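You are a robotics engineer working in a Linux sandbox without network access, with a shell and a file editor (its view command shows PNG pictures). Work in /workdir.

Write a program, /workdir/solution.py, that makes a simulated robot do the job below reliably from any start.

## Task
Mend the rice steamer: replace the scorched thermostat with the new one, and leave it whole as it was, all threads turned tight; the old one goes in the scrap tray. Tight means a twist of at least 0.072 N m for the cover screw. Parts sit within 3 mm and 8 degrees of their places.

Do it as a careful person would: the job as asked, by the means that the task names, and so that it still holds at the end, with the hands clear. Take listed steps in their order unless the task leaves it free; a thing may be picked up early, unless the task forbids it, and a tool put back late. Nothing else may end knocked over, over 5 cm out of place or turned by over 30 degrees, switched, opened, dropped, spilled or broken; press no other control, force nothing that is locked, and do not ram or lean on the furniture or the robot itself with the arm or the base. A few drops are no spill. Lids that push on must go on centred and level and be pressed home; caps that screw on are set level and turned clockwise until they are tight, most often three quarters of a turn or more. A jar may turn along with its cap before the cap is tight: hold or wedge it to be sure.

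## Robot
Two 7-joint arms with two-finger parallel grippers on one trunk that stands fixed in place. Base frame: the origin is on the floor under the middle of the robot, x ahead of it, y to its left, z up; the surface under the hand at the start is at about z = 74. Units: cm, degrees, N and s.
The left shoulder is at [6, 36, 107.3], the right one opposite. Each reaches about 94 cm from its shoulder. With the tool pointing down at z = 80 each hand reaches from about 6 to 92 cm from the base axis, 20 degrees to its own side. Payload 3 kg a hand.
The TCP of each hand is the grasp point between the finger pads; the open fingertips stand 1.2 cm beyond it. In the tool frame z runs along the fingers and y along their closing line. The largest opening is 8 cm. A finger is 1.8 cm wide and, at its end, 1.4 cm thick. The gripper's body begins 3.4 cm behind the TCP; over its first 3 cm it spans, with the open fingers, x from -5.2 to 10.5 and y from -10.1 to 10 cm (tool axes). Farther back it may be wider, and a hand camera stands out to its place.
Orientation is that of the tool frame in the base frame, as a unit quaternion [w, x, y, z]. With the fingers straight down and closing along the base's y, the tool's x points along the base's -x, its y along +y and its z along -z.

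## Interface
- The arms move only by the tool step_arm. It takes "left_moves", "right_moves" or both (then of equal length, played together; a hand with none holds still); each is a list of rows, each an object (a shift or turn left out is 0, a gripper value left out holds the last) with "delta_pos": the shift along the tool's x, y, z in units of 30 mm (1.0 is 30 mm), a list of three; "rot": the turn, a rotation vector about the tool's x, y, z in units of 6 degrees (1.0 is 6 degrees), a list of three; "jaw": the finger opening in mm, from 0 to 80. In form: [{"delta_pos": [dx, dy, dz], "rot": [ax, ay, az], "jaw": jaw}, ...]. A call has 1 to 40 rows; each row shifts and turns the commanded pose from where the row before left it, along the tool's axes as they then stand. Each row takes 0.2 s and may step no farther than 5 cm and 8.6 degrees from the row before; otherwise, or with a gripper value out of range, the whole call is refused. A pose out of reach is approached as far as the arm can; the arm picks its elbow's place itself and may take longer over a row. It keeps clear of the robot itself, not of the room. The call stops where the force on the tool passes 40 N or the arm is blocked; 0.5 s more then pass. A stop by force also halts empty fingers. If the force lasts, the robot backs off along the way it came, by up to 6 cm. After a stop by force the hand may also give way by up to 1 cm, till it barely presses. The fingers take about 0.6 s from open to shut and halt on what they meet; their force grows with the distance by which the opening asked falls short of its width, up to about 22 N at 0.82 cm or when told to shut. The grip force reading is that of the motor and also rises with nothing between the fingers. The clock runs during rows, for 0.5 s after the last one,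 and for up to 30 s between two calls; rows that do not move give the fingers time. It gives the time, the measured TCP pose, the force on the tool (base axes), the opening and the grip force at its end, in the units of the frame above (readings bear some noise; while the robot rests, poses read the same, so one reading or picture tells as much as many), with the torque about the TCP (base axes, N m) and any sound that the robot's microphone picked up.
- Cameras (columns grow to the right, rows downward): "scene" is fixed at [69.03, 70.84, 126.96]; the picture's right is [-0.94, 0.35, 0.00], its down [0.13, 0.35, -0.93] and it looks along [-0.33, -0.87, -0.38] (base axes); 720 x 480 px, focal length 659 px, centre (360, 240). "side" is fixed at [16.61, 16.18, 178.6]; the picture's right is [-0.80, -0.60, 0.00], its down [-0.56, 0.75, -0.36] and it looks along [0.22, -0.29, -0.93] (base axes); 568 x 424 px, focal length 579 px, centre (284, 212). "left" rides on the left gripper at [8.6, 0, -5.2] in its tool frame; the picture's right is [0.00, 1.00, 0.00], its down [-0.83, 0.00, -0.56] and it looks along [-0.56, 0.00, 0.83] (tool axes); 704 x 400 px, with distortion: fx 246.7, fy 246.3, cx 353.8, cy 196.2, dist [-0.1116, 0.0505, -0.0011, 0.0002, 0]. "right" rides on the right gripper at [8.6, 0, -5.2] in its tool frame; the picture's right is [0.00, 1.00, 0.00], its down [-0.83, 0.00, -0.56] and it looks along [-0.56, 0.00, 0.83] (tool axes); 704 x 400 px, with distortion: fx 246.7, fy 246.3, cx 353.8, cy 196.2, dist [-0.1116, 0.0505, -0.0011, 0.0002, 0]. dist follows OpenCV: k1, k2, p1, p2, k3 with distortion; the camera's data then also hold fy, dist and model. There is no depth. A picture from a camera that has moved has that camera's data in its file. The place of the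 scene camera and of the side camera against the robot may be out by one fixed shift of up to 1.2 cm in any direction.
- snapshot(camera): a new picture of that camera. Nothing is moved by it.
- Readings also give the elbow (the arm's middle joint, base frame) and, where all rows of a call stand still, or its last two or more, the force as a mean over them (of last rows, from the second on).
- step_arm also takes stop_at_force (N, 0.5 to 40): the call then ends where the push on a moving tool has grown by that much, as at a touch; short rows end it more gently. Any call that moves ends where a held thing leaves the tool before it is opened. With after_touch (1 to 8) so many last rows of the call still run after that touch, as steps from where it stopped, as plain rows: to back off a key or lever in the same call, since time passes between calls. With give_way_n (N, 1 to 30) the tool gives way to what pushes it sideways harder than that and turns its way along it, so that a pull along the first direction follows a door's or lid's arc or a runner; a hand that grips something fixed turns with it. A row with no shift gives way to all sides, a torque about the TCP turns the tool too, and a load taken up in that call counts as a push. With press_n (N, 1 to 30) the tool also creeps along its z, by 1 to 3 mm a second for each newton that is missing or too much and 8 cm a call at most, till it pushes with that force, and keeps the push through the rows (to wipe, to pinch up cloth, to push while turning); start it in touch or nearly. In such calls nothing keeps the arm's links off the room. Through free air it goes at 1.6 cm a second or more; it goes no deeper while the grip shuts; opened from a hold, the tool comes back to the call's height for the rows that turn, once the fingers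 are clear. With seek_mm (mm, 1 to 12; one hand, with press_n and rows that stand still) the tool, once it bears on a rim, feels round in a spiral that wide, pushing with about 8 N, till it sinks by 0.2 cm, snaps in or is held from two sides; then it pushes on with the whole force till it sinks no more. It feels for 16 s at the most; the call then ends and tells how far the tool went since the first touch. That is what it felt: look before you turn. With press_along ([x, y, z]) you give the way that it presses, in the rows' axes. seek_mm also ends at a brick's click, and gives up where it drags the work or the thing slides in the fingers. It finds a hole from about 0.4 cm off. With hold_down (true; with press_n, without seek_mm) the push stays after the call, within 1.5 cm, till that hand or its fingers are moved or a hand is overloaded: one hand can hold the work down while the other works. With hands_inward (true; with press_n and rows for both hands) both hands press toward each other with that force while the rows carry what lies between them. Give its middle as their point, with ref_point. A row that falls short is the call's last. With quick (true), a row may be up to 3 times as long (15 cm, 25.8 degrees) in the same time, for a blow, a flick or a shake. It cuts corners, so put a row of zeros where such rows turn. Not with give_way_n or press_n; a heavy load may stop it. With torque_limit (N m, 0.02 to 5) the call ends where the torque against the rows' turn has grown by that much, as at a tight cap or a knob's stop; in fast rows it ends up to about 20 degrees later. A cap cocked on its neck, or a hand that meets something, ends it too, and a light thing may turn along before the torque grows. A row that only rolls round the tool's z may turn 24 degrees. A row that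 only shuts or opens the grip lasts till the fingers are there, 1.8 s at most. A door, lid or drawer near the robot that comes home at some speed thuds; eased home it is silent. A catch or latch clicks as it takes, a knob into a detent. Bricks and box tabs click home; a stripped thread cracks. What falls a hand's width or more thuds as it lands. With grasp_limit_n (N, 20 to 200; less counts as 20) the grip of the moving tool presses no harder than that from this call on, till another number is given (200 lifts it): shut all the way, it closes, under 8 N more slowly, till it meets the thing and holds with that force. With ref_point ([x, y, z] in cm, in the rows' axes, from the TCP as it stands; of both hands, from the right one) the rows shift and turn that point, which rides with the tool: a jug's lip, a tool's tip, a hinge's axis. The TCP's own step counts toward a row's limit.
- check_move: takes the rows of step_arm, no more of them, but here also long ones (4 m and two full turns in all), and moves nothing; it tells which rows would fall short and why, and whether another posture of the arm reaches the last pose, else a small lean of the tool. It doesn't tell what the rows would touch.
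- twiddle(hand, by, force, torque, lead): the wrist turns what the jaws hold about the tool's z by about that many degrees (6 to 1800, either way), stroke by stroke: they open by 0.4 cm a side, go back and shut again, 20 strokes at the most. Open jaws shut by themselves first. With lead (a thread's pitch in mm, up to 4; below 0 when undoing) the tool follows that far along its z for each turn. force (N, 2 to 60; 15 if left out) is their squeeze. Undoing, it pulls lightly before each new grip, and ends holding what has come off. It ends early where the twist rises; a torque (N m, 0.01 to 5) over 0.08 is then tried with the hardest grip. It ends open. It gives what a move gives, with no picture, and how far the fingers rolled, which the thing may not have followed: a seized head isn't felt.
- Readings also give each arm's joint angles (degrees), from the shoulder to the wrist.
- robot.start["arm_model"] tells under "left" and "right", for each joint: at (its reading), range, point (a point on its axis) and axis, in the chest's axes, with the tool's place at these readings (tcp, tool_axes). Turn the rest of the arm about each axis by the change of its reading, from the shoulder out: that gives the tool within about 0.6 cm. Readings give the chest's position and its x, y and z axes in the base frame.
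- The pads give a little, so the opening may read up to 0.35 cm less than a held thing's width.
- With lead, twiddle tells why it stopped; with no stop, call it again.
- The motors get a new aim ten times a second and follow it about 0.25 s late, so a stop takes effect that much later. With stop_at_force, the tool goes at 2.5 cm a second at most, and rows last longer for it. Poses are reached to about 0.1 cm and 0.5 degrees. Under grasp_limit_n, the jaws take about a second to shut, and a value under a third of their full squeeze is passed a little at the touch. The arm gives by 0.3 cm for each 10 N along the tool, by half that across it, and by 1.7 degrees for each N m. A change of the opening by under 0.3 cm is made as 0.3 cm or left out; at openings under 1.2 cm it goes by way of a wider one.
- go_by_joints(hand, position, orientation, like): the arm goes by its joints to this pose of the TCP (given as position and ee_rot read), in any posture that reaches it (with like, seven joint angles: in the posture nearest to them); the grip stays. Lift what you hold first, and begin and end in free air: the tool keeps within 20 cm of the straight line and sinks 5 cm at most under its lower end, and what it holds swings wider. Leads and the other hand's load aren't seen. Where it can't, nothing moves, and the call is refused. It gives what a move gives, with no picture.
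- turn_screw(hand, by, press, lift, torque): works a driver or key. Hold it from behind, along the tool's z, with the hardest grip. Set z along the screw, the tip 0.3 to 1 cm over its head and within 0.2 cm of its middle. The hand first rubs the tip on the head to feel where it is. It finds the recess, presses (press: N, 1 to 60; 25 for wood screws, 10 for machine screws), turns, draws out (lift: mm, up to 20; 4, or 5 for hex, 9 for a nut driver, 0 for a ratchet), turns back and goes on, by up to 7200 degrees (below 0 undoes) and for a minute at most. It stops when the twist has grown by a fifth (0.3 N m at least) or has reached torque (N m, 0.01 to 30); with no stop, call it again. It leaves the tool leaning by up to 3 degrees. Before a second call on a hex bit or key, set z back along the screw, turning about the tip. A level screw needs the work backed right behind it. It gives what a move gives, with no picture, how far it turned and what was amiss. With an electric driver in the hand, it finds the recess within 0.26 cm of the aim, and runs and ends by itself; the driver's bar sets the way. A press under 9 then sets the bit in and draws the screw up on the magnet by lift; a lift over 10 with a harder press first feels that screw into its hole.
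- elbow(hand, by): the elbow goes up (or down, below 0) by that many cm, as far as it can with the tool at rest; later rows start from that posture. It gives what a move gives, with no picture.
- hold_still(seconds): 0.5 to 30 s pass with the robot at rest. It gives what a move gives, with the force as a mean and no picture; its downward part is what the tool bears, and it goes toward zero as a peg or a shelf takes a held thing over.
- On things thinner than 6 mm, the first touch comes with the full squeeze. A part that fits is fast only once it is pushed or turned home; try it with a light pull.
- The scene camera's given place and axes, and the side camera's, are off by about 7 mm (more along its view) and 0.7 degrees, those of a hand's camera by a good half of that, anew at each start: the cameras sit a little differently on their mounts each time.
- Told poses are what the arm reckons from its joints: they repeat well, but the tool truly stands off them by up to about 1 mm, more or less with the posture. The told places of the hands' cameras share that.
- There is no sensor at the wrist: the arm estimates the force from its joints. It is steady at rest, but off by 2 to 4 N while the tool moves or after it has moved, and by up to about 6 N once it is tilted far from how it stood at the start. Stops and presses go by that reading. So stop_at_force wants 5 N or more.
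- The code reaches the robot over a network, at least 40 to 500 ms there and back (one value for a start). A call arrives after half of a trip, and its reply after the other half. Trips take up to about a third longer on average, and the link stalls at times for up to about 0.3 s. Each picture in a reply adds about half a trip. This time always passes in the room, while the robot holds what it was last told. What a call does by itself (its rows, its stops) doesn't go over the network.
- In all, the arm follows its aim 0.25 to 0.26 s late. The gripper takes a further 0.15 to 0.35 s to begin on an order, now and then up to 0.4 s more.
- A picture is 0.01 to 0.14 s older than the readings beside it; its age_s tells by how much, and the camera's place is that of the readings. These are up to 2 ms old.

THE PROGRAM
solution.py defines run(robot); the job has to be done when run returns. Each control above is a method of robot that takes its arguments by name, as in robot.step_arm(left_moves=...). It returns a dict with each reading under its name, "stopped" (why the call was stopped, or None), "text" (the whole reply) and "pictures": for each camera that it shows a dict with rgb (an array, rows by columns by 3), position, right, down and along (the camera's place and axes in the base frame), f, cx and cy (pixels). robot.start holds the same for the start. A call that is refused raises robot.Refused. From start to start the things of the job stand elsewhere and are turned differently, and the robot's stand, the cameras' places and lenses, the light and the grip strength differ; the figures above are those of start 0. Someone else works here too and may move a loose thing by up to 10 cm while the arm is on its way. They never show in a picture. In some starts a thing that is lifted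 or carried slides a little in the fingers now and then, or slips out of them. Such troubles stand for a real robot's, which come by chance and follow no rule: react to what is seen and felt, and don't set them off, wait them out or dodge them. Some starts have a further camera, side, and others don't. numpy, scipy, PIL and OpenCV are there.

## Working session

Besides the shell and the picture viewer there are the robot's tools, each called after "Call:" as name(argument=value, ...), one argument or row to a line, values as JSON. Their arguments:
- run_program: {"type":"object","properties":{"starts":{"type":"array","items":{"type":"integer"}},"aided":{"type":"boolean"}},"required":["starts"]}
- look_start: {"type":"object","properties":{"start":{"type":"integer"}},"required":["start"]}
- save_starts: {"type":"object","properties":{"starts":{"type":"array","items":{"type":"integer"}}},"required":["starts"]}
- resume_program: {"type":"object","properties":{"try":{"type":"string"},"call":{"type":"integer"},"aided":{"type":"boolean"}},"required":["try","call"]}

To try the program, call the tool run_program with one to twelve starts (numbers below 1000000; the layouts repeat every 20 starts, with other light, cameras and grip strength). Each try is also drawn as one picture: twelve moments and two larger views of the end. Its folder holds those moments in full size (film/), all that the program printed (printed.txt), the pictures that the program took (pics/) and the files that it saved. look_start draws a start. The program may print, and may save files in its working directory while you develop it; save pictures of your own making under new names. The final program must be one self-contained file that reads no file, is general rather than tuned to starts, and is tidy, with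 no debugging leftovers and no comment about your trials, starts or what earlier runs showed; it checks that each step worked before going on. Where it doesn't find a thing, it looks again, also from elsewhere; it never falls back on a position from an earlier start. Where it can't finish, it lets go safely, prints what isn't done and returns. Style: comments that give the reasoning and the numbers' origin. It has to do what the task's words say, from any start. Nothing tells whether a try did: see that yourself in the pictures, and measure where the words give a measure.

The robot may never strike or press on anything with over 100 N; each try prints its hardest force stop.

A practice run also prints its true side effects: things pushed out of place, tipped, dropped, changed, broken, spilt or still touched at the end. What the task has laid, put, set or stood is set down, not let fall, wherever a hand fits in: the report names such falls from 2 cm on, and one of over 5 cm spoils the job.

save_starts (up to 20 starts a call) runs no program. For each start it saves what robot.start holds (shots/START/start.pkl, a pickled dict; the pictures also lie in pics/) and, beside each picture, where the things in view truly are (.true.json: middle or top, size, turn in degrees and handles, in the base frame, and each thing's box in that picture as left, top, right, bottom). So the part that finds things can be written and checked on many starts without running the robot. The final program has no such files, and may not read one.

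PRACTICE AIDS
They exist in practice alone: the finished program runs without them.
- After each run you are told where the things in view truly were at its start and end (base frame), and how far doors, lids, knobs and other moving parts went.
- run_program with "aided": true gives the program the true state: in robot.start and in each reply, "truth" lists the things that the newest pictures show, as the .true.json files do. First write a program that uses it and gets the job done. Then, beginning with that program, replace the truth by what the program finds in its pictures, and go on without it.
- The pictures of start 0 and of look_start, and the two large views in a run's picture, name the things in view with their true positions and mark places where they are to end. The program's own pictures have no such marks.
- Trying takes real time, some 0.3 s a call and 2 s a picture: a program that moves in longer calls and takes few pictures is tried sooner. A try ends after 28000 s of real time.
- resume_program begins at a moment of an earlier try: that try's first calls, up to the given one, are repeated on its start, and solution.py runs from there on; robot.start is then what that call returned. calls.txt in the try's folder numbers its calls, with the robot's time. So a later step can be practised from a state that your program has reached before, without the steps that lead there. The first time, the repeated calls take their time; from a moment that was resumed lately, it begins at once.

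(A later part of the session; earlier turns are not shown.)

```bash
cd /workdir && cat src/head.py src/see.py
```

```text
"""Mends the rice steamer: swaps its scorched thermostat for the new one.

The steamer stands upside down on a wooden board. Under its screwed cover lie, from the top, a
switch lever, a spring and the thermostat. Everything is located with the two hand cameras, and
heights are confirmed by touch.

Poses are 4 x 4 matrices in the base frame (cm, degrees), but z counts from the top of the board.
"""
from collections import namedtuple
from contextlib import suppress

import cv2
import numpy as np
from numpy.linalg import inv, norm
from scipy.spatial.transform import Rotation


class Trouble(Exception):
    """The job cannot go on."""


class Mishap(Trouble):
    """A step went wrong in a way that starting it again may cure."""


class Halted(Mishap):
    """A hand did not get to where it was sent."""


class Stuck(Mishap):
    """The cover is still held fast."""


# ---------------------------------------------------------------- geometry
UP = np.array([0.0, 0.0, 1.0])
DOWN = np.diag([-1.0, 1.0, -1.0])  # fingers straight down, closing along y


def turn(axis, degrees):
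    return Rotation.from_euler(axis, degrees, degrees=True).as_matrix()


def rotvec(R):
    return Rotation.from_matrix(R).as_rotvec(degrees=True)


def rotmat(v):
    return Rotation.from_rotvec(v, degrees=True).as_matrix()


def wrap(degrees):
    return (degrees + 180.0) % 360.0 - 180.0


def heading(v):
    return np.degrees(np.arctan2(v[1], v[0]))


def lean(axis):
    return np.degrees(np.arccos(min(abs(axis[2]), 1.0)))


def at(p, z):
    return np.array([p[0], p[1], z])


def down(yaw):
    return turn("z", yaw) @ DOWN


def pose(p=(0, 0, 0), R=np.eye(3)):
    return np.vstack([np.column_stack([R, p]), [0, 0, 0, 1]])


def nudge(d):
    return pose(d[:3], rotmat(d[3:]))


def raised(T, height):
    return pose(height * UP) @ T


def spins(T, step):
    """T turned about its own z in steps, all the way round."""
    return [T @ pose(R=turn("z", yaw)) for yaw in range(0, 360, step)]


def near(A, B, distance, angle):
    return norm(A[:3, 3] - B[:3, 3]) < distance and norm(rotvec(A[:3, :3].T @ B[:3, :3])) < angle


def carry(T, points):
    return np.asarray(points, float) @ T[:3, :3].T + T[:3, 3]


# ---------------------------------------------------------------- seeing
# A thing's shape is a list of convex pieces. Each piece is a cloud of points and a tint: the way in
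# which its colour differs from what surrounds it. A pose is found by pulling the pieces'
# outlines onto edges of that tint. Tints are ratios of colours, so light and cast drop out.
DARK = np.array([-1.0, -1.0, -1.0]) / 3
YELLOW = np.array([0.0, 1.5, -1.5])
GREEN = np.array([-1.0, 1.0, 0.0])
LEAF = np.array([-1.0, 0.5, -0.5])  # green against grey, whether lit or in shade
STEEL = np.array([-0.5, -2.3, 1.8])  # grey against wood, whether it glints or not
STREAK = np.zeros(3)  # a thin line, dark in some lights and glinting in others
UNSEEN = None  # a piece that only hides others

Piece = namedtuple("Piece", "cloud tint hides weight", defaults=(False, 1.0))


def drum(radius, heights, x=0.0, y=0.0, sides=48):
    a = np.arange(sides) * 2 * np.pi / sides
    rings = np.broadcast_arrays(np.atleast_1d(radius), np.atleast_1d(heights))
    return np.vstack([np.column_stack([x + r * np.cos(a), y + r * np.sin(a), np.full(sides, z)])
                      for r, z in zip(*rings)])


def block(xs, ys, zs):
    return np.array([[x, y, z] for x in xs for y in ys for z in zs], float)


def moved(shape, T):
    return [piece._replace(cloud=carry(T, piece.cloud)) for piece in shape]


class View:
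    """A hand camera's picture. `seat` is the camera's told pose in the tool frame, and `mount`
    the shift and turn from there to its true one."""

    def __init__(self, picture, tool, seat, mount, gap):
        self.rgb = cv2.GaussianBlur(picture["rgb"].astype(np.float32), (0, 0), 0.7)
        self.tool, self.seat, self.mount = tool, seat, mount
        self.focal = np.array([picture["f"], picture.get("fy", picture["f"])])
        self.centre = np.array([picture["cx"], picture["cy"]])
        self.lens = picture.get("dist", np.zeros(5))
        self.clear = np.zeros(self.rgb.shape[:2], np.uint8)
        self.clear[3:-3, 3:-3] = 1
        for part in self.own_hand(gap):
            self.blank(self.clear, carry(tool, part))

    @staticmethod
    def own_hand(gap):
        """The gripper's body, fingertips and finger links, with a millimetre or two to spare."""
        yield block((-3.2, 3.2), np.linspace(-10, 10, 9), (-3.9,))
        for side in (-1, 1):
            yield block((-1.05, 1.05), side * (gap / 2 + np.array([-0.05, 1.55])), (1.3, -1.3))
            yield np.vstack([block((-1.05, 1.05), side * (gap / 2 + np.array([0.4, 1.6])), (-0.6,)),
                             block((-1.5, 1.5), side * (gap / 2 + np.array([0.3, 3.8])), (-4.2,))])

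    def camera(self, mount=None):
        mount = self.mount if mount is None else mount
        return self.tool @ pose(self.seat[:3, 3] + mount[:3], rotmat(mount[3:]) @ self.seat[:3, :3])

    def flat(self, points, mount=None):
        """Where the points would lie in a picture without distortion, at unit focal length."""
        local = carry(inv(self.camera(mount)), points)
        return local[..., :2] / np.maximum(local[..., 2:], 0.1)

    def pixels(self, points, mount=None):
        x, y = np.moveaxis(np.clip(self.flat(points, mount), -5, 5), -1, 0)
        k1, k2, p1, p2, k3 = self.lens
        r2 = x * x + y * y
        swell = 1 + r2 * (k1 + r2 * (k2 + r2 * k3))
        bent = [x * swell + 2 * p1 * x * y + p2 * (r2 + 2 * x * x),
                y * swell + 2 * p2 * x * y + p1 * (r2 + 2 * y * y)]
        return self.centre + self.focal * np.stack(bent, -1)

    def blank(self, mask, cloud):
        cv2.fillConvexPoly(mask, cv2.convexHull(np.round(self.pixels(cloud)).astype(np.int32)), 0)

    def hide(self, shape, T):
        """Leaves out the part of the picture that a held thing fills."""
        for piece in shape:
            self.blank(self.clear, carry(T, piece.cloud))
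        self.clear = cv2.erode(self.clear, np.ones((5, 5), np.uint8))

    @staticmethod
    def sample(image, uv, mode=cv2.INTER_LINEAR):
        uv = np.clip(uv, -9, 9999).astype(np.float32)
        return cv2.remap(image, uv[..., 0], uv[..., 1], mode)

    def from_above(self, middle, half, cell):
        """The level square round `middle` as a map (rows along y): colours, and where it is in view."""
        steps = np.arange(-half, half + cell / 2, cell)
        grid = middle + np.stack([*np.meshgrid(steps, steps), np.zeros((len(steps),) * 2)], -1)
        uv = self.pixels(grid)
        return grid, self.sample(self.rgb, uv), self.sample(self.clear, uv, cv2.INTER_NEAREST) > 0

    def outline(self, piece, T):
        """Points, about 3 px apart, on the piece's outline in this picture, and its outward normals."""
        cloud = carry(T, piece.cloud)
        flat = self.flat(cloud).astype(np.float32)
        ring = cv2.convexHull(flat, returnPoints=False)[:, 0]
        ring = np.append(ring, ring[0]) if len(ring) > 2 else ring
        run = np.append(0, np.cumsum(norm(np.diff(flat[ring], axis=0), axis=1))) * self.focal[0]
        count = int(np.clip(run[-1] / 3, 8, 300))
        marks = (np.arange(count) + 0.5) * run[-1] / count
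        points, ahead = (np.column_stack([np.interp(marks + lead, run, c) for c in piece.cloud[ring].T])
                         for lead in (0, 0.2))
        along = self.pixels(carry(T, ahead)) - self.pixels(carry(T, points)) + 1e-9
        return points, along[:, ::-1] * [1, -1] / norm(along, axis=1, keepdims=True)

    def edges(self, shape, T, reach):
        """For each outline point in view: the best edge within `reach` px along its normal."""
        eye = self.camera()[:3, 3]
        far = [norm(carry(T, piece.cloud.mean(0)) - eye) for piece in shape]
        rows = []
        for piece, own in zip(shape, far):
            if piece.tint is UNSEEN:
                continue
            points, normals = self.outline(piece, T)
            mask = self.clear.copy()
            for other, distance in zip(shape, far):
                if other.hides and distance < own:
                    self.blank(mask, carry(T, other.cloud))
            seen = self.sample(mask, self.pixels(carry(T, points))[None], cv2.INTER_NEAREST)[0] > 0
            rows.append(np.column_stack([points, normals, np.tile([*piece.tint, piece.weight], (len(points), 1))])[seen])
        points, normals, tints, weights = np.split(np.vstack(rows), [3, 5, 8], axis=1)
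        if not len(points):
            return points, normals, normals, weights[:, 0], weights[:, 0]
        uv = self.pixels(carry(T, points))
        steps = np.arange(-np.ceil(reach) - 3, np.ceil(reach) + 3.1, 0.5)
        across = uv[:, None] + steps[:, None] * normals[:, None]
        profile = sum(self.sample(self.rgb, across + k * normals[:, None, ::-1] * [1, -1]) for k in (-1, 0, 1)) / 3
        profile /= profile.mean(1, keepdims=True) + 10  # the 10 keeps grain in the dark from counting
        fall = np.einsum("nkc,nc->nk", profile[:, 4:-6] - profile[:, 6:-4], tints)
        ridge = np.abs((profile[:, :-10] + profile[:, 10:]) / 2 - profile[:, 5:-5]).mean(2)
        answer = np.where(tints.any(1, keepdims=True), fall, ridge)
        steps, inner = steps[6:-6], answer[:, 1:-1]
        peaks = np.where((inner >= answer[:, :-2]) & (inner >= answer[:, 2:]), np.maximum(inner, 0), 0)
        best = np.argmax(peaks * np.exp(-(steps / reach) ** 2), axis=1)
        index = np.arange(len(best))
        before, top, after = (answer[index, best + k] for k in range(3))
        offset = steps[best] + np.clip(0.25 * (after - before) / (2 * top - before - after + 1e-9), -0.25, 0.25)
        # Grain makes edges of 0.02 or so; from 0.08 on an edge counts in full.
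        trust = np.clip((peaks[index, best] - 0.02) / 0.06, 0, 1)
        return points, normals, uv + offset[:, None] * normals, trust, weights[:, 0]


def fit(views, shape, T, give, reach=8.0, mount_give=np.zeros(6)):
    """Refines the pose T. `give` is how far it may be off along and about its own axes (cm, degrees).
    Returns the pose, the share of the outline that lies on edges, and the camera mount."""
    give, mount = np.append(give, mount_give).astype(float), views[0].mount
    free = give > 0
    x = np.zeros(free.sum())

    def state(x):
        d = np.zeros(12)
        d[free] = x * give[free]
        return T @ nudge(d[:6]), mount + d[6:]

    def misses(x):
        now, seat = state(x)
        return np.concatenate([np.sum((view.pixels(carry(now, points), seat) - uv) * normals, axis=1)
                               for view, (points, normals, uv, _, _) in zip(views, found)])

    for span in np.geomspace(reach, 2.0, 6):
        found = [view.edges(shape, state(x)[0], span) for view in views]
        trust, weight = (np.concatenate([f[k] for f in found]) for k in (3, 4))
        if len(trust) < 12:
            return T, 0.0, mount
        for _ in range(3):
            miss = misses(x)
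            slope = np.column_stack([(misses(x + 0.01 * e) - miss) / 0.01 for e in np.eye(len(x))])
            pull = slope.T * trust * weight / (1 + (3 * miss / span) ** 2)
            x = x - np.linalg.solve(pull @ slope + np.eye(len(x)), pull @ miss + x)
        for view in views:
            view.mount = state(x)[1]
    now, mount = state(x)
    # What is hidden doesn't count against a pose, unless that is over half of the outline.
    whole = sum(len(view.outline(piece, now)[0]) * piece.weight
                for view in views for piece in shape if piece.tint is not UNSEEN)
    return now, np.sum(weight * trust * (np.abs(misses(x)) < 1.2)) / max(weight.sum(), whole / 2), mount


def search(view, shape, T, radius, yaws, count):
    """Rough poses within `radius` of T, best first. A sketch of the shape, as the camera would
    see it at each yaw, is laid over a map of the picture's local contrasts."""
    cloud = np.vstack([piece.cloud for piece in shape]) @ T[:3, :3].T
    size = norm(cloud[:, :2], axis=1).max() + 2.5
    cell, level = max(0.12, size / 50), np.median(cloud[:, 2])
    n, m = int(size / cell), int(radius / cell)
    middle = T[:3, 3] + level * UP
    grid, colours, seen = view.from_above(middle, (n + m) * cell, cell)

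    logs, known = np.log(colours + 10), seen[..., None].astype(np.float32)
    logs -= 0.7 * logs.mean(2, keepdims=True)  # shade changes brightness far more than hue
    around = cv2.GaussianBlur(np.dstack([logs * known, known]), (0, 0), 0.9 / cell)
    field = (logs - around[..., :3] / (around[..., 3:] + 1e-6)) * known
    sight = middle - view.camera()[:3, 3]
    scores = []
    for yaw in yaws:
        sketch = np.zeros((2 * n + 1, 2 * n + 1, 3), np.float32)
        for piece in shape:
            if piece.tint is not UNSEEN:
                points = piece.cloud @ (turn("z", yaw) @ T[:3, :3]).T - level * UP
                shadow = (points - points[:, 2:] * sight / sight[2])[:, :2] / cell + n
                hull = cv2.convexHull(np.round(8 * shadow).astype(np.int32))
                sketch += cv2.fillConvexPoly(np.zeros_like(sketch), hull, piece.tint.tolist(), shift=3)
        near = cv2.GaussianBlur(np.abs(sketch).sum(2), (0, 0), 0.5 / cell)
        clutter = cv2.matchTemplate((field ** 2).sum(2), near / near.sum(), cv2.TM_CCORR)
        scores.append(cv2.matchTemplate(field, sketch, cv2.TM_CCORR) / np.sqrt(clutter + 0.003))
    scores, away = np.array(scores), grid[n:-n, n:-n] - middle
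    scores[:, norm(away, axis=2) > radius] = -np.inf
    poses = []
    for _ in range(count):
        k, i, j = np.unravel_index(np.argmax(scores), scores.shape)
        poses.append(pose(T[:3, 3] + away[i, j], turn("z", yaws[k]) @ T[:3, :3]))
        alike = np.abs(wrap(np.array(yaws) - yaws[k])) < 25
        scores[alike[:, None, None] & (norm(away - away[i, j], axis=2) < 1.5)] = -np.inf
    return poses


def refit(view, shape, T, give, good=0.6):
    """Like fit, but starts afresh from either side while the outline is poorly met."""
    give = np.array(give, float)
    best = fit([view], shape, T, give)
    for d in [s * g for g in np.diag(give)[give > 0] for s in (0.7, -0.7)]:
        if best[1] >= good:
            break
        best = max(best, fit([view], shape, T @ nudge(d), give), key=lambda result: result[1])
    return best[:2]
```

```bash
cd /workdir && cat src/arm.py
```

```text
# ---------------------------------------------------------------- moving
SAFE = 22.0  # TCP height at which fingers and small loads pass over the steamer
HIGH = 27.0  # the same with the driver hanging from the hand
STILL = [{}, {}]  # the arm follows 0.25 s late and creeps a little longer


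class Arm:
    def __init__(self, robot, side):
        self.robot, self.side, self.reply = robot, side, robot.start
        model = robot.start["arm_model"][side]
        self.wrist_range = np.array(model["range"][6], float) + [12, -12]
        self.wrist_sense = np.sign(np.dot(model["axis"][6], model["tool_axes"][2]))
        self.shoulder = np.array(model["point"][0][:2])
        self.floor = 75.2  # the table at about 74 and the board on it; a touch refines this
        self.seat = inv(self.T) @ self.lens_pose(robot.start["pictures"][side])
        self.mount = np.zeros(6)
        self.load = self.hold = self.held_by = None  # the held thing, its pose in the tool, the grip

    def read(self, name):
        return np.array(self.reply[f"{self.side}_{name}"], float)

    @property
    def T(self):
        R = Rotation.from_quat(np.roll(self.read("ee_rot"), -1)).as_matrix()
        return pose(self.read("position") - self.floor * UP, R)

    @property
    def p(self):
        return self.T[:3, 3]

    @property
    def yaw(self):
        return heading(-self.T[:3, 0])

    @property
    def gap(self):
        return float(self.read("opening"))

    @property
    def prised(self):
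        """The load has twisted between the pads and holds them apart."""
        return self.gap > self.held_by.width + 0.25

    def lens_pose(self, picture):
        axes = np.column_stack([picture[k] for k in ("right", "down", "along")])
        return pose(picture["position"] - self.floor * UP, axes)

    def look(self):
        picture = self.robot.snapshot(camera=self.side)["pictures"][self.side]
        return View(picture, self.lens_pose(picture) @ inv(self.seat), self.seat, self.mount, self.gap)

    def roll_room(self, target=None):
        """How far the wrist can roll about the tool's z, here or over a target: (least, most)."""
        room = np.sort((self.wrist_range - self.read("joint angles")[6]) * self.wrist_sense)
        if target is not None:
            room -= heading(target[:2] - self.shoulder) - heading(self.p[:2] - self.shoulder)
        return room.tolist()

    @staticmethod
    def roll_rows(angle, pace=22.0):
        n = int(abs(angle) / pace) + 1
        return [{"rot": [0, 0, angle / n / 6]} for _ in range(n)]

    @staticmethod
    def line_rows(A, B, pace=4.0):
        shift, spin = B[:3, 3] - A[:3, 3], rotvec(A[:3, :3].T @ B[:3, :3])
        n = int(max(norm(shift) / pace, norm(spin) / 8.0)) + 1
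        return [{"delta_pos": (shift @ A[:3, :3] @ rotmat(spin * k / n) / n / 3).tolist(),
                 "rot": (spin / n / 6).tolist()} for k in range(n)]

    def play(self, rows, **options):
        """Runs the rows, and returns why they were stopped, if they were."""
        for i in range(0, len(rows), 40):
            self.reply = self.robot.step_arm(**{self.side + "_moves": rows[i:i + 40]}, **options)
            if self.load and self.gap < self.held_by.width - 0.3:
                raise Mishap(f"the {self.unload().name} slipped out of the fingers")
            if self.reply["stopped"]:
                break
        return self.reply["stopped"]

    def go(self, rows, goal, **options):
        stopped = self.play(rows + STILL, **options)
        if stopped and "blocked" in stopped:
            self.unwind()
        if stopped or not near(self.T, goal, 0.8, 4.0):
            raise Halted(f"the {self.side} hand was stopped on its way")

    def move(self, goal, pace=4.0, **options):
        self.go(self.line_rows(self.T, goal, pace), goal, **options)

    def settle(self, goal, tries=2):
        """Takes out the millimetre by which a move misses its end."""
        for _ in range(tries):
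            if not near(self.T, goal, 0.04, 0.35):
                self.move(goal)

    def travel(self, goal, jaw=None, height=SAFE):
        """Up, round by the way for which the wrist has room, across and down."""
        start, end = self.T, goal[:3, 3]
        rel = start[:3, :3].T @ goal[:3, :3]
        roll = heading([rel[0, 0] + rel[1, 1], rel[1, 0] - rel[0, 1]])
        least, most = self.roll_room(end)
        roll = min((roll, roll - 360, roll + 360), key=lambda r: max(least - r, r - most, 0) + abs(r) / 1e3)
        far = abs(roll) >= 20 or norm((end - self.p)[:2]) > 2.0
        height = height if far else max(self.p[2], end[2])
        top, over = (raised(T, max(height - T[2, 3], 0)) for T in (start, goal))
        rows = self.line_rows(start, top)
        if jaw is not None:
            rows[0]["jaw"] = 10.0 * jaw
        if far:
            self.go(rows + self.roll_rows(roll), top @ pose(R=turn("z", roll)))
            self.unwind()
            self.move(over)
            if lean(goal[:3, 2]) < 30.0:  # leaning further, it is close to the other hand
                self.unwind()
        else:
            self.go(rows + self.line_rows(top, over), over)
        if abs(self.p[2] - end[2]) > 0.2:
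            self.move(goal)

    def unwind(self):
        """Moves and rolls wind the first and third joints, which nearly share an axis, against
        each other, till the elbow swings out to a wall. This undoes it with the tool at rest."""
        _, tilt, swing = self.read("joint angles")[:3]
        if abs(tilt * np.sin(np.radians(swing))) > 8.0:  # the upper arm's lean to the side
            self.reply = self.robot.elbow(hand=self.side, by=30.0)
        joints = self.read("joint angles")
        if abs(joints[2]) > 30.0:
            joints[:3] = joints[0] + joints[2], joints[1] * np.cos(np.radians(joints[2])), 0.0
            with suppress(self.robot.Refused):
                self.reply = self.robot.go_by_joints(hand=self.side, position=self.read("position").tolist(),
                                                     orientation=self.read("ee_rot").tolist(), like=joints.tolist())

    def park(self):
        """Out to the arm's own side, so far ahead that the upper arm stands upright: there are
        walls close behind the elbows and to the right of them."""
        goal = pose((55, 44 if self.side == "left" else -31, 28), down(self.yaw))
        if not near(self.T, goal, 2.0, 5.0):
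            self.travel(goal, height=HIGH)

    def touch(self, goal, pace=0.2):
        """Creeps toward the goal. True if it met something on the way. The force reading can
        stop a move in free air, so a touch must come twice in the same place."""
        for _ in range(6):
            before = self.p
            if not self.play(self.line_rows(self.T, goal, pace) + STILL, stop_at_force=5.0):
                return False
            if norm(self.p - before) < 0.15:
                break
        return True

    def jaws(self, width):
        self.play([{"jaw": 10.0 * width}, {}])

    def close(self, grip):
        """A thing that sits in a recess cannot yield to the fingers: they meet it softly, and the
        hand then follows them sideways. (Openings under 1.2 cm cannot be crept up on.)"""
        before = self.T
        if grip.width > 1.2:
            self.jaws(grip.width + 0.1)
        self.jaws(grip.ask)
        self.play([{"delta_pos": [0, carry(inv(before), self.p)[1] / 3, 0]}])

    def grasp(self, thing, grip, goal):
        """Goes in along the fingers to the goal, and takes hold."""
        start = self.T
        try:
            self.move(goal @ pose(-2.5 * UP), stop_at_force=12.0)
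            self.settle(goal @ pose(-2.5 * UP), 1)
            self.move(goal, 0.5, stop_at_force=8.0)
            self.settle(goal, 1)
            self.close(grip)
            if abs(self.gap - grip.width) > 0.25:
                raise Mishap(f"the fingers did not close on the {thing.name}")
        except Mishap:
            self.jaws(grip.jaw)
            self.move(start, 2.0)
            raise
        # The pads centre the thing between them; along the other axes any miss stays.
        miss = carry(inv(self.T), goal[:3, 3]) * [1, 0, 1]
        self.load, self.hold, self.held_by = thing, pose(miss) @ inv(goal) @ thing.T, grip

    def unload(self):
        thing, self.load = self.load, None
        thing.T = self.T @ self.hold
        return thing

    def release(self, back):
        """Opens and draws back along the fingers."""
        self.unload()
        self.jaws(self.held_by.jaw)
        self.move(self.T @ pose(-back * UP), 2.0)
```

```bash
cd /workdir && sed -n 1,330p src/job.py
```

```text
# ---------------------------------------------------------------- the job
HOVER = 5.5  # from this far above a grip the camera sees the whole thing, past the fingers
SLANT = turn("y", 25) @ DOWN  # with the hand like this its camera looks almost straight down
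LEVEL = (1, 1, 0, 0, 0, 5)  # how a thing on a known level may differ from where it was expected
SLIP = (0.4, 0.1, 0.4, 1, 8, 2)  # how a thing may shift between the pads: mostly along them

# The driver changes hands above the steamer, slanted so that both wrists lean to their own side.
MEETING = pose((45, 0, 31), turn("x", 45) @ down(90)) @ inv(BY_SHAFT.tool)

# The lowest corners of the gripper's body, wrist and camera, in the tool frame.
HAND = np.vstack([block((-3.2, 3.2), np.linspace(-10.1, 10.1, 9), (-3.4,)), drum(5.3, -5.0, sides=12),
                  block((7.0, 10.5), (-2.5, 2.5), (-3.4,))])

# Shifts and turns of the tool with which a part feels for its seat. The fits leave about 1 mm of
# play, and the part's place in the fingers is least certain along the tool's x.
FEELERS = [nudge(np.array([x, y, 0, 0, 0, yaw])) for x, y, yaw in (
    (0, 0, 0), (0.14, 0, 0), (-0.14, 0, 0), (0, 0.14, 0), (0, -0.14, 0), (0.28, 0, 0), (-0.28, 0, 0),
    (0, 0, 0.8), (0, 0, -0.8))]


# The height over the cover at which the driver's tip sits in a screw that is home, or free.
HOME, FREE = 0.08, 0.52


class Screw:
    """One of the cover's captive screws, and what the driver has felt of it."""

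    def __init__(self, place):
        self.place, self.level, self.strokes = place, HOME, 0
        self.shift = np.zeros(3)  # from where its cross is seen to where it was found

    @property
    def press(self):
        return 8.0 if self.level < 0.35 else 6.0  # once free, it wobbles


def persist(step, *args):
    """Every step starts from what the hands hold and see, so it can simply be begun again."""
    for _ in range(5):
        try:
            return step(*args)
        except Mishap as mishap:
            print(f"Trying again: {mishap}.")
    return step(*args)


class Job:
    def __init__(self, robot):
        self.left, self.right = Arm(robot, "left"), Arm(robot, "right")
        self.steamer = Thing("steamer", STEAMER, 180, 0.48)
        self.cover = Thing("cover", COVER, 180, 0.45, [BY_KNOB], pose(1.3 * UP), pose(0.3 * UP))
        self.lever = Thing("lever", LEVER, 360, 0.55, LEVER_GRIPS, seat=pose((-3.3, 0, -1.6)))
        self.spring = Thing("spring", SPRING, ROUND, 0.82, SPRING_GRIPS, seat=pose(-2.8 * UP))
        self.old = Thing("old thermostat", OLD, ROUND, 0.4, THERMOSTAT_GRIPS, pose(0.4 * UP), pose(-4.6 * UP))
        self.new = Thing("new thermostat", NEW, ROUND, 0.55, THERMOSTAT_GRIPS, seat=pose(-4.6 * UP))
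        self.driver = Thing("screwdriver", DRIVER, 360, 0.5, [BY_SHAFT], pose(0.75 * UP, turn("y", 7)))
        self.tray = Thing("scrap tray", TRAY, 180, 0.45)
        self.battens = Thing("cover rest", BATTENS, 180, 0.65)
        self.screws = [Screw(place) for place in SCREWS]
        self.site = None  # the spot on the board under the steamer's middle
        self.driver_place = None  # where the driver was taken from

    # ------------------------------------------------------------ finding things
    def looks(self, thing):
        """In the steamer, the new thermostat's top is as grey as what is round it."""
        return NEW[1:] if thing is self.new and self.inside(thing) else thing.shape

    def spot(self, arm, thing, radius):
        """One picture: is the thing where it was last seen, or within the radius of there?"""
        if thing is self.spring and self.inside(thing):  # hard to make out there, but the stem holds it
            seen = self.spot(arm, self.steamer, radius)
            thing.T = self.steamer.T @ thing.seat
            return seen
        view, shape = arm.look(), self.looks(thing)
        if arm.load:
            view.hide(arm.load.shape, view.tool @ arm.hold)
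        give = np.multiply(LEVEL, [1, 1, 1, 1, 1, thing.period != ROUND])
        if thing is self.cover:
            give = (1, 1, 0.7, 3, 3, 5)  # it may lie half off its rest
        T, support = refit(view, shape, thing.T, give, thing.sure)
        if support < 0.85:
            # With pins in its holes the lever looks the same either way round.
            half = min(thing.period // 2, 90 if self.inside(thing) else 180)
            yaws = [0] if thing.period == ROUND else range(-half, half, 5)
            guesses = search(view, shape, thing.T, radius, yaws, 24 if thing is self.spring else 6)  # it is faint
            other, better = max((fit([view], shape, guess, give)[:2] for guess in guesses), key=lambda result: result[1])
            if better > support + 0.05:
                T, support = other, better
        if support >= thing.sure:
            thing.T = T
        return support >= thing.sure

    def find(self, arm, thing, radius=13.0):
        """Looks from where the hand is and then, if need be, from other places."""
        if self.spot(arm, thing, radius):
            return
        for shift in ((6, 0), (9, -9), (9, 9), (15, 0)):
            with suppress(Halted):  # at the end of the arm's reach, a place near by does as well
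                arm.travel(pose(at(thing.p[:2] + shift, 28), SLANT), height=HIGH)
            if self.spot(arm, thing, radius + 5):
                return
        raise Trouble(f"the {thing.name} cannot be found")

    def hover(self, arm, thing, plan):
        """Goes over plan(), a tool pose that depends on where the thing is, until a look from
        there agrees. Things may have been moved while the hand was on its way."""
        self.make_way(arm)
        for _ in range(4):
            over = raised(plan(), HOVER)
            arm.travel(over)
            self.find(arm, thing)
            if near(over, raised(plan(), HOVER), 1.0, 20.0):
                if not near(arm.T, over, 1.0, 20.0):
                    arm.travel(over)
                return plan()
        raise Mishap(f"the {thing.name} is not seen twice in the same place")

    def inside(self, thing):
        return thing.seat is not None and self.steamer.T is not None and norm((thing.p - self.steamer.p)[:2]) < 9.0

    def resting(self, thing):
        """The thing's pose once it has come to rest below where it was last seen."""
        base = pose((RIM + thing.seat[2, 3]) * UP) if self.inside(thing) else thing.rest
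        return pose(at(thing.p, 0), turn("z", heading(thing.T[:3, 0]))) @ base

    # ------------------------------------------------------------ finding room
    def make_way(self, arm):
        (self.left if arm is self.right else self.right).park()

    def room(self, points, but, tray):
        """The least distance from the points to anything that stands on the board, but one.
        Fingers need only miss the tray's walls; a load must miss all of it."""
        clouds = [carry(self.steamer.T, cloud) for cloud in BULK] + [carry(self.tray.T, cloud) for cloud in tray]
        clouds += [carry(thing.T, thing.cloud) for thing in (self.cover, self.lever, self.old, self.new, self.driver)
                   if thing is not but and thing.T is not None and thing.p[2] < 5.0]
        # The leaflet stands behind the board's far edge and leans away from it.
        gaps = [np.min(self.site[0] + 15.0 + 0.45 * points[:, 2] - points[:, 0])]
        for cloud in clouds:
            hull, top = cv2.convexHull(cloud[:, :2].astype(np.float32)), cloud[:, 2].max()
            gaps += [max(-cv2.pointPolygonTest(hull, (x, y), True), z - top) for x, y, z in points]
        return min(gaps)

    def leeway(self, T, thing, grip):
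        """The room round a hand at T whose fingers are open for this grip."""
        tips = block((-0.9, 0.0, 0.9), np.outer((-1, 1), grip.jaw / 2 + np.linspace(0, 1.5, 4)).ravel(), (1.2,))
        return self.room(carry(T, np.vstack([HAND, tips])), thing, WALLS)

    def roomiest(self, goals, thing, grip=None):
        """Of these tool poses, the least turned one that leaves the hand 1.5 cm all round."""
        grip = grip or thing.grips[0]
        return max(goals, key=lambda T: min(self.leeway(T, thing, grip), 1.5) - abs(heading(-T[:3, 0])) / 200)

    def choose_grip(self, thing):
        """The first of the thing's grips for which there is room, and the tool's pose in it."""
        for grip in thing.grips:
            goal = self.roomiest([T @ grip.tool for T in spins(thing.T, grip.step)], thing, grip)
            if self.inside(thing) or self.leeway(goal, thing, grip) > 0.1:
                return grip, goal
        raise Trouble(f"there is no room for a hand at the {thing.name}")

    def free_spot(self, arm):
        """The tool pose that puts the load on the emptiest part of the arm's half of the board.
        The board reaches 36 cm to either side, but there are pegs in its left corner."""
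        thing = arm.load

        def merit(T):
            room = min(self.room(carry(T, thing.cloud[::6]), thing, [self.tray.cloud]),
                       self.leeway(T @ inv(arm.hold), thing, arm.held_by),
                       self.leeway(T @ thing.grips[0].tool, thing, thing.grips[0]), 3.0)
            return room + abs(T[1, 3] - self.site[1]) / 10

        ys = range(16, 27, 2) if arm is self.left else range(-32, -15, 2)
        spots = [pose(self.site + (x, y, 0)) @ thing.rest for x in range(-11, 8, 2) for y in ys]
        return max(spots, key=merit) @ inv(arm.hold)

    # ------------------------------------------------------------ taking and putting
    def pick(self, arm, thing):
        if arm.load is thing:
            arm.play(STILL)  # only a fresh reading shows that it is still held
            return
        self.make_way(arm)
        arm.jaws(thing.grips[0].jaw)
        last, thing.T = thing.p, self.resting(thing)
        if last[2] > thing.p[2] + 3.0:  # it has fallen, and may have gone anywhere
            self.find(arm, thing, 20.0)
        self.hover(arm, thing, lambda: self.choose_grip(thing)[1])
        grip, goal = self.choose_grip(thing)
        if grip is thing.grips[0]:
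            self.lift(arm, thing, grip, goal)
        else:
            arm.jaws(grip.jaw)
            self.lift(arm, thing, grip, goal)
            self.set_aside(arm)
            raise Mishap(f"the {thing.name} first had to be moved into the open")

    def lift(self, arm, thing, grip, goal):
        """Grips the thing and eases it up. A cover that is still screwed on would lift the steamer."""
        arm.grasp(thing, grip, goal)
        start, force = arm.T, min(arm.read("wrist_force")[2], 1.0)  # more is the fingertips resting
        arm.play(arm.line_rows(start, raised(start, 0.8), 0.3) + STILL)
        # Two rough gauges of the pull: the arm's own estimate, and its sag of 0.03 cm a newton.
        pull = (force - arm.read("wrist_force")[2] + (start[2, 3] + 0.8 - arm.p[2]) / 0.03) / 2
        if thing is self.cover and pull > 4.5:
            arm.move(start, 0.3)
            arm.release(HOVER)
            raise Stuck("the cover does not come free")
        arm.move(raised(start, 3.0), 1.0)

    def set_down(self, arm, goal):
        """Lowers the load by touch, from 2.5 cm up: one that has swung in the fingers hangs low."""
        self.make_way(arm)
        arm.travel(raised(goal, 2.5))
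        for _ in range(3):
            if not arm.touch(raised(goal, -1.5)):
                raise Mishap(f"there is nothing under the {arm.load.name}")
            if arm.p[2] < goal[2, 3] + 0.4:
                break
        thing = arm.load
        arm.release(HOVER)
        thing.T = self.resting(thing)

    def set_aside(self, arm):
        """Puts the load down on the board, from where it can be gripped afresh."""
        if arm.load is self.cover:
            goal = self.roomiest([T @ self.cover.rest @ inv(arm.hold) for T in spins(self.battens.T, 180)], self.cover)
        elif arm.load is self.driver:
            goal = self.driver_place @ inv(arm.hold)
        else:
            goal = self.free_spot(arm)
        self.set_down(arm, goal)

    def check_hold(self, arm, doubt):
        """Looks how the load sits in the fingers. Changes under `doubt` are the fit's own noise."""
        view, thing = arm.look(), arm.load
        T, support = refit(view, moved(thing.shape, arm.hold), view.tool, SLIP)
        hold = inv(view.tool) @ T @ arm.hold
        if support < 0.45 or lean(hold[:3, 2]) > 5.0:
            self.set_aside(arm)
            raise Mishap(f"the {thing.name} has swung in the fingers")
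        if np.abs(carry(hold, thing.cloud) - carry(arm.hold, thing.cloud)).max() > doubt:
            arm.hold = hold

    def seat_goal(self, thing, hold):
        return self.roomiest([T @ inv(hold) for T in spins(self.steamer.T @ thing.seat, thing.period)], thing)

    def feel_in(self, arm):
        """Lowers the load into its seat. On a pin or a rim it stands 0.7 cm high or more; it goes
        slowly, because each hard touch there would tilt it in the fingers."""
        seat = self.seat_goal(arm.load, arm.hold)
        arm.move(raised(seat, 2.5))
        for feeler in FEELERS:
            goal = seat @ feeler
            arm.move(raised(goal, 1.3), 0.5)
            arm.settle(raised(goal, 1.3))
            if arm.touch(raised(goal, -0.5), 0.08) and arm.p[2] < goal[2, 3] + 0.35:
                return True
        return False

    def seat(self, arm):
        thing = arm.load
        if not self.feel_in(arm):
            self.set_aside(arm)
            raise Mishap(f"the {thing.name} does not go into its seat")
        arm.release(HOVER)
        view, placed = arm.look(), self.resting(thing)
        thing.T, support, _ = fit([view], self.looks(thing), placed, (0.3, 0.3, 0, 0, 0, 2))
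        if support < thing.sure or not near(thing.T, placed, 0.35, 4.0):
            raise Mishap(f"the {thing.name} has not stayed in its seat")

    # ------------------------------------------------------------ the driver
    def hand_over(self, giver, taker, grip):
        """The driver lies flat but must be held from behind, so it goes by way of both hands."""
        giver.travel(MEETING @ inv(giver.hold), height=HIGH)
        taker.travel(MEETING @ grip.tool @ pose(-7.5 * UP), grip.jaw, HIGH)
        T, support = refit(taker.look(), moved(DRIVER, giver.hold), giver.T, SLIP)
        if support < 0.5:
            taker.park()
            if giver is self.right:
                self.set_aside(giver)
            raise Mishap("the screwdriver is not seen in the other hand")
        self.driver.T = T @ giver.hold
        taker.grasp(self.driver, grip, self.driver.T @ grip.tool)
        giver.release(8.0)
        giver.park()

    def fetch_driver(self):
        if self.left.load is self.driver:
            return
        self.pick(self.right, self.driver)
        if self.driver_place is None:
            self.driver_place = self.driver.T
        self.hand_over(self.right, self.left, BY_HANDLE)

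    def return_driver(self):
        if self.left.load is self.driver:
            self.hand_over(self.left, self.right, BY_SHAFT)
        self.pick(self.right, self.driver)
        self.set_aside(self.right)
        self.find(self.right, self.driver)
        if not near(self.driver.T, self.driver_place, 2.0, 15.0):
            raise Mishap("the screwdriver has rolled off its place")
        self.driver_place = None

    def over_screw(self, point, tip, height):
        """The upright tool pose that sets the tip this high over a point of the cover."""
        return raised(pose(carry(self.cover.T, point), down(self.left.yaw)) @ pose(-tip), height)

    def gauge_driver(self, place):
        """Measures the driver in the left hand. Its black tip shows only against the light
        board, and how far it sticks out is felt on the cover, next to the screw."""
        left = self.left
        left.travel(pose(self.site + (-3, 14, HIGH), DOWN), height=HIGH)
        view = left.look()
        T, support = refit(view, moved(DRIVER, left.hold), view.tool, (0.4, 0.1, 0.4, 1, 8, 0))
        left.hold = inv(view.tool) @ T @ left.hold
        if support < 0.5 or lean(left.hold[:3, 0]) > 6.0 or left.prised:
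            self.return_driver()
            raise Mishap("the screwdriver sits askew in the fingers")
        self.find(left, self.cover)
        self.cover.T = self.resting(self.cover)
        left.travel(self.over_screw(0.8 * place, left.hold[:3, 3], 1.5), height=HIGH)
        if not left.touch(raised(left.T, -2.5)):
            raise Mishap("the screwdriver's tip did not meet the cover")
        left.hold[2, 3] = left.p[2] - self.cover.p[2]
        left.hold = inv(view.tool) @ fit([view], DRIVER, view.tool @ left.hold, (0, 0.3, 0.3, 0, 3, 3))[0]
        left.move(self.over_screw(0.8 * place, left.hold[:3, 3], 1.3))
        left.move(self.over_screw(place, left.hold[:3, 3], 1.3))
```

```bash
cd /workdir && sed -n 331,760p src/job.py
```

```text
    def set_tip(self, screw, shift):
        """Presses the tip on the screw, aiming by one picture of both the driver and the cover:
        the one settles in the fingers and the other creeps with the steamer. Returns the tip."""
        left, view = self.left, self.left.look()
        T, held, _ = fit([view], DRIVER, view.tool @ left.hold, (0, 0.1, 0.1, 0, 1, 1), 5.0)
        view.hide(DRIVER, T)
        cover, seen = refit(view, COVER, self.cover.T, LEVEL)
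        if min(held, seen) < 0.4 or left.prised:
            left.move(raised(left.T, 2.0))
            raise Mishap("the screwdriver or the cover has shifted")
        self.cover.T, tip = cover, carry(inv(view.tool), T[:3, 3])
        goal = self.over_screw(screw.place + shift, tip, screw.level + 0.55)
        left.move(goal)
        left.settle(goal, 1)
        left.play([{}] * 5, press_n=screw.press)
        return tip

    def level(self, screw, tip):
        """The pressed tip's height over the cover."""
        level = carry(self.left.T, tip)[2] - self.cover.p[2]
        if level < 0.05 and screw.level > 0.25:
            self.left.move(raised(self.left.T, 2.0))
            raise Mishap("the tip has slid off the screw")
        return level

    def enter(self, screw):
        """Finds the mouth of the cross, where the tip stands 0.1 cm over its level. The mouth is
        0.2 cm in radius and the aim may be out by as much. A tip that misses stands on the head,
        0.3 cm over its level, and is tried again all round."""
        for shift in (screw.shift, *drum(0.2, 0.0, sides=6)[[0, 3, 1, 4, 2, 5]]):
            tip = self.set_tip(screw, shift)
            if self.level(screw, tip) < screw.level + 0.2:
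                screw.shift = (screw.shift + shift) / 2
                return tip
            self.left.move(raised(self.left.T, 0.7))
        return self.set_tip(screw, screw.shift)

    def stroke(self, screw, sense, limit):
        """Three quarters of a turn; sense 1 tightens. The wrist winds back by whole quarters, so
        that the tip meets the cross in step, and the first quarter is slow, to let it drop in.
        The driver can swing between the pads, so the hand first moves over till it is upright.
        Returns the tip, and whether the twist passed the limit."""
        left = self.left
        back = 90.0 * ((abs(left.roll_room()[sense < 0]) + 5.0) // 90.0)
        left.play(left.roll_rows(-sense * back) + STILL)
        tip = self.enter(screw)
        rest = min(abs(left.roll_room()[sense > 0]), 273.0) - 90.0
        rows = [{"delta_pos": [tip[0] / 6, 0, 0]}] * 2
        rows += left.roll_rows(sense * 90.0, 9.1) + left.roll_rows(sense * rest, 17.0)
        tip[0] = 0.0
        stopped = left.play(rows, press_n=screw.press, torque_limit=limit, ref_point=tip.tolist())
        # A stroke lifts the head by 0.06 cm; much more means that the tip has ridden out.
        screw.level = min(self.level(screw, tip), screw.level + 0.1)
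        return tip, stopped

    def draw_out(self, sense):
        """Eases the tip off the flanks, where it would cling, and lifts it by 1 cm."""
        self.left.play(self.left.roll_rows(-sense * 3.0) + [{}, {"delta_pos": [0, 0, -1 / 3]}])

    def begin_screw(self, screw, sense):
        self.fetch_driver()
        self.gauge_driver(screw.place)
        screw.shift = np.zeros(3)
        self.left.play(self.left.roll_rows(self.left.roll_room()[sense < 0]))

    def undo(self, screw, strokes=9):
        """The thread is under six turns long, or eight strokes; the ninth is to spare. A screw
        that binds at the thread's very start is not forced, but run in a little and out again."""
        self.begin_screw(screw, -1)
        for _ in range(15):
            _, stopped = self.stroke(screw, -1, 0.45)
            self.draw_out(-1)
            risen = screw.level > FREE - 0.14
            if not stopped:
                screw.strokes += 1
            elif risen:
                self.stroke(screw, 1, 0.35)
                self.draw_out(1)
                screw.strokes = min(screw.strokes - 1, strokes - 2)
            if risen and screw.strokes >= strokes:
                break

    def twist(self, **pressing):
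        """The twist reading after a small step clockwise."""
        self.left.play(self.left.roll_rows(6.0) + STILL, **pressing)
        return self.left.read("torque")[2]

    def feels_tight(self, tip):
        """Turns on in small steps till the twist reads 0.4 N m, and draws out. That is short of
        the 0.7 at which the steamer turns along. The reading strays by up to 0.35 with the
        posture, so the last steps are repeated in the air: the difference must be twice 0.072."""
        left, gap, twists = self.left, self.left.gap, [0.0] * 3
        for _ in range(15):
            twists = twists[1:] + [self.twist(press_n=8.0, ref_point=tip.tolist())]
            # A weak grip gives first: the square handle then begins to prise the fingers open.
            yielded, risen = left.gap > gap + 0.08, np.mean(twists) > 0.4
            if yielded or risen or left.roll_room()[1] < 0:
                break
        self.draw_out(1)
        if yielded or not risen:
            return yielded
        left.play(left.roll_rows(-15.0))
        return np.mean(twists) - np.mean([self.twist() for _ in range(3)]) > 2 * 0.072

    def tighten(self, screw):
        self.begin_screw(screw, 1)
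        for _ in range(16):
            tip, stopped = self.stroke(screw, 1, 0.35)
            if not stopped:
                self.draw_out(1)
            elif self.feels_tight(tip):
                if screw.level < HOME + 0.17:
                    return
                self.undo(screw, screw.strokes + 3)
                raise Mishap("a screw binds before it is home")
        raise Mishap("a screw does not come tight")

    # ------------------------------------------------------------ the steps
    def find_steamer(self):
        self.left.park()
        self.right.travel(pose((43, -6, 35), SLANT), height=HIGH)
        self.cover.T = pose((52, 5, RIM + 0.3))  # the search starts in the middle of the hands' reach
        self.find(self.right, self.cover, 25.0)
        self.steamer.T = self.cover.T @ inv(self.cover.seat)

    def calibrate(self, arm):
        """Feels the height of the cover's knob, then finds how the hand's camera truly sits: only
        the right mount makes views of the cover from all sides agree."""
        self.make_way(arm)
        arm.jaws(0.0)
        self.cover.T = self.resting(self.cover)
        knob = RIM + 0.3 + KNOB + 1.1  # the fingertips reach 1.2 past the TCP, and give a little
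        goal = self.hover(arm, self.cover, lambda: pose(at(self.cover.p, knob), DOWN))
        if not arm.touch(raised(goal, -3.0)):
            raise Mishap("the fingers did not meet the cover's knob")
        arm.floor += arm.p[2] - knob
        sign, views = 1 if arm is self.right else -1, []
        for yaw, z, aside in ((0, 22, 0), (0, 28, -9), (90, 28, 8), (90, 22, 0), (180, 22, 0), (180, 28, 9)):
            arm.travel(pose(at(self.cover.p, z), down(sign * yaw)) @ pose((0, sign * aside, 0)), 8.0)
            views.append(arm.look())
        T = self.resting(self.cover)
        for reach in (40.0, 25.0, 12.0):  # a mount 1 cm out puts opposite views 40 px apart
            T = fit(views, COVER[:1], T, (1, 1, 0, 0, 0, 0), reach, [0.5] * 6)[0]
        T, support, mount = fit(views, COVER, T, (1, 1, 0, 0, 0, 3), 4.0, [0.5] * 6)
        arm.travel(pose(at(self.cover.p, HIGH), DOWN))
        if support < 0.6:
            raise Mishap("the views of the cover do not agree")
        self.cover.T, self.steamer.T, arm.mount = T, T @ inv(self.cover.seat), mount

    def survey(self, arm, *things):
        """Finds the things on the arm's own half of the board."""
        self.site = at(self.steamer.p, 0)
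        half = self.site + (-3, 20 if arm is self.left else -20, 0)
        arm.travel(pose(half + (6, 0, 28), SLANT))
        for thing in things:
            thing.T = pose(half) @ thing.rest
            self.find(arm, thing, 20.0)

    def take_off_cover(self):
        try:
            self.pick(self.left, self.cover)
        except Stuck:
            for screw in self.screws:
                persist(self.undo, screw, screw.strokes + 3)
            persist(self.return_driver)
            raise
        if self.cover.p[2] > RIM:
            self.steamer.T = self.resting(self.cover) @ inv(self.cover.seat)
        self.set_aside(self.left)
        self.find(self.left, self.cover)
        for thing in (self.lever, self.spring, self.old):
            thing.T = self.steamer.T @ thing.seat

    def take_out_lever(self):
        self.pick(self.right, self.lever)
        self.set_aside(self.right)
        self.find(self.right, self.lever)

    def take_out_spring(self):
        """The left hand keeps the spring while the right one swaps the thermostats."""
        self.pick(self.left, self.spring)
        self.left.park()

    def scrap_old(self):
        right, old = self.right, self.old
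        self.pick(right, old)
        goal = self.hover(right, self.tray, lambda: self.roomiest(
            [T @ inv(right.hold) for T in spins(self.tray.T @ old.rest, ROUND)], old))
        self.set_down(right, goal)
        self.find(right, old)
        if norm((old.p - self.tray.p)[:2]) > 3.5:
            raise Mishap("the old thermostat is not in the tray")

    def put_in(self, thing):
        right = self.right
        self.pick(right, thing)
        self.hover(right, self.steamer, lambda: self.seat_goal(thing, right.hold))
        if thing is self.lever:
            self.check_hold(right, 0.3)
        self.seat(right)

    def put_back_spring(self):
        left, spring = self.left, self.spring
        self.pick(left, spring)
        self.hover(left, self.steamer, lambda: self.seat_goal(spring, left.hold))
        self.feel_in(left)
        left.release(3.0)
        # A second pinch, across the first, centres it round the collar and shows that it stands.
        spring.T = self.steamer.T @ spring.seat
        goal = spring.T @ pose(R=turn("z", -90)) @ BY_COILS.tool
        left.travel(raised(goal, HOVER))
        left.grasp(spring, BY_COILS, goal)
        left.release(HOVER)

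    def put_back_cover(self):
        """The cover hides the steamer from the hand that carries it, so that is measured first."""
        left, cover = self.left, self.cover
        if left.load is not cover:
            self.hover(left, self.steamer, lambda: self.steamer.T @ cover.seat @ BY_KNOB.tool)
            self.pick(left, cover)
        left.travel(raised(self.seat_goal(cover, left.hold), HOVER))
        self.check_hold(left, 0.0)
        self.seat(left)
        for screw in self.screws:
            screw.level = FREE

    def clear_hands(self):
        """Puts down whatever is still held, and takes both hands away."""
        for arm in (self.left, self.right):
            try:
                if arm.load is self.driver:
                    self.return_driver()
                elif arm.load:
                    self.set_aside(arm)
                arm.park()
            except (Trouble, arm.robot.Refused) as trouble:
                print(f"The {arm.side} hand is not clear: {trouble}.")


def run(robot):
    job = Job(robot)
    steps = [("find the steamer", job.find_steamer),
             ("gauge the left camera", job.calibrate, job.left),
             ("find the cover's rest", job.survey, job.left, job.battens),
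             ("gauge the right camera", job.calibrate, job.right),
             ("find the tool and the parts", job.survey, job.right, job.driver, job.tray, job.new),
             ("undo the first screw", job.undo, job.screws[0]),
             ("undo the second screw", job.undo, job.screws[1]),
             ("lay the screwdriver down", job.return_driver),
             ("take off the cover", job.take_off_cover),
             ("take out the lever", job.take_out_lever),
             ("take out the spring", job.take_out_spring),
             ("put the old thermostat in the tray", job.scrap_old),
             ("seat the new thermostat", job.put_in, job.new),
             ("put back the spring", job.put_back_spring),
             ("put back the lever", job.put_in, job.lever),
             ("put back the cover", job.put_back_cover),
             ("tighten the first screw", job.tighten, job.screws[0]),
             ("tighten the second screw", job.tighten, job.screws[1]),
             ("put back the screwdriver", job.return_driver)]
    try:
        while steps:
            persist(*steps[0][1:])
            steps.pop(0)
        print("The steamer is mended.")
    except (Trouble, robot.Refused) as trouble:
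        print(f"Stopped: {trouble}. Not done: {'; '.join(step[0] for step in steps)}.")
    job.clear_hands()
```

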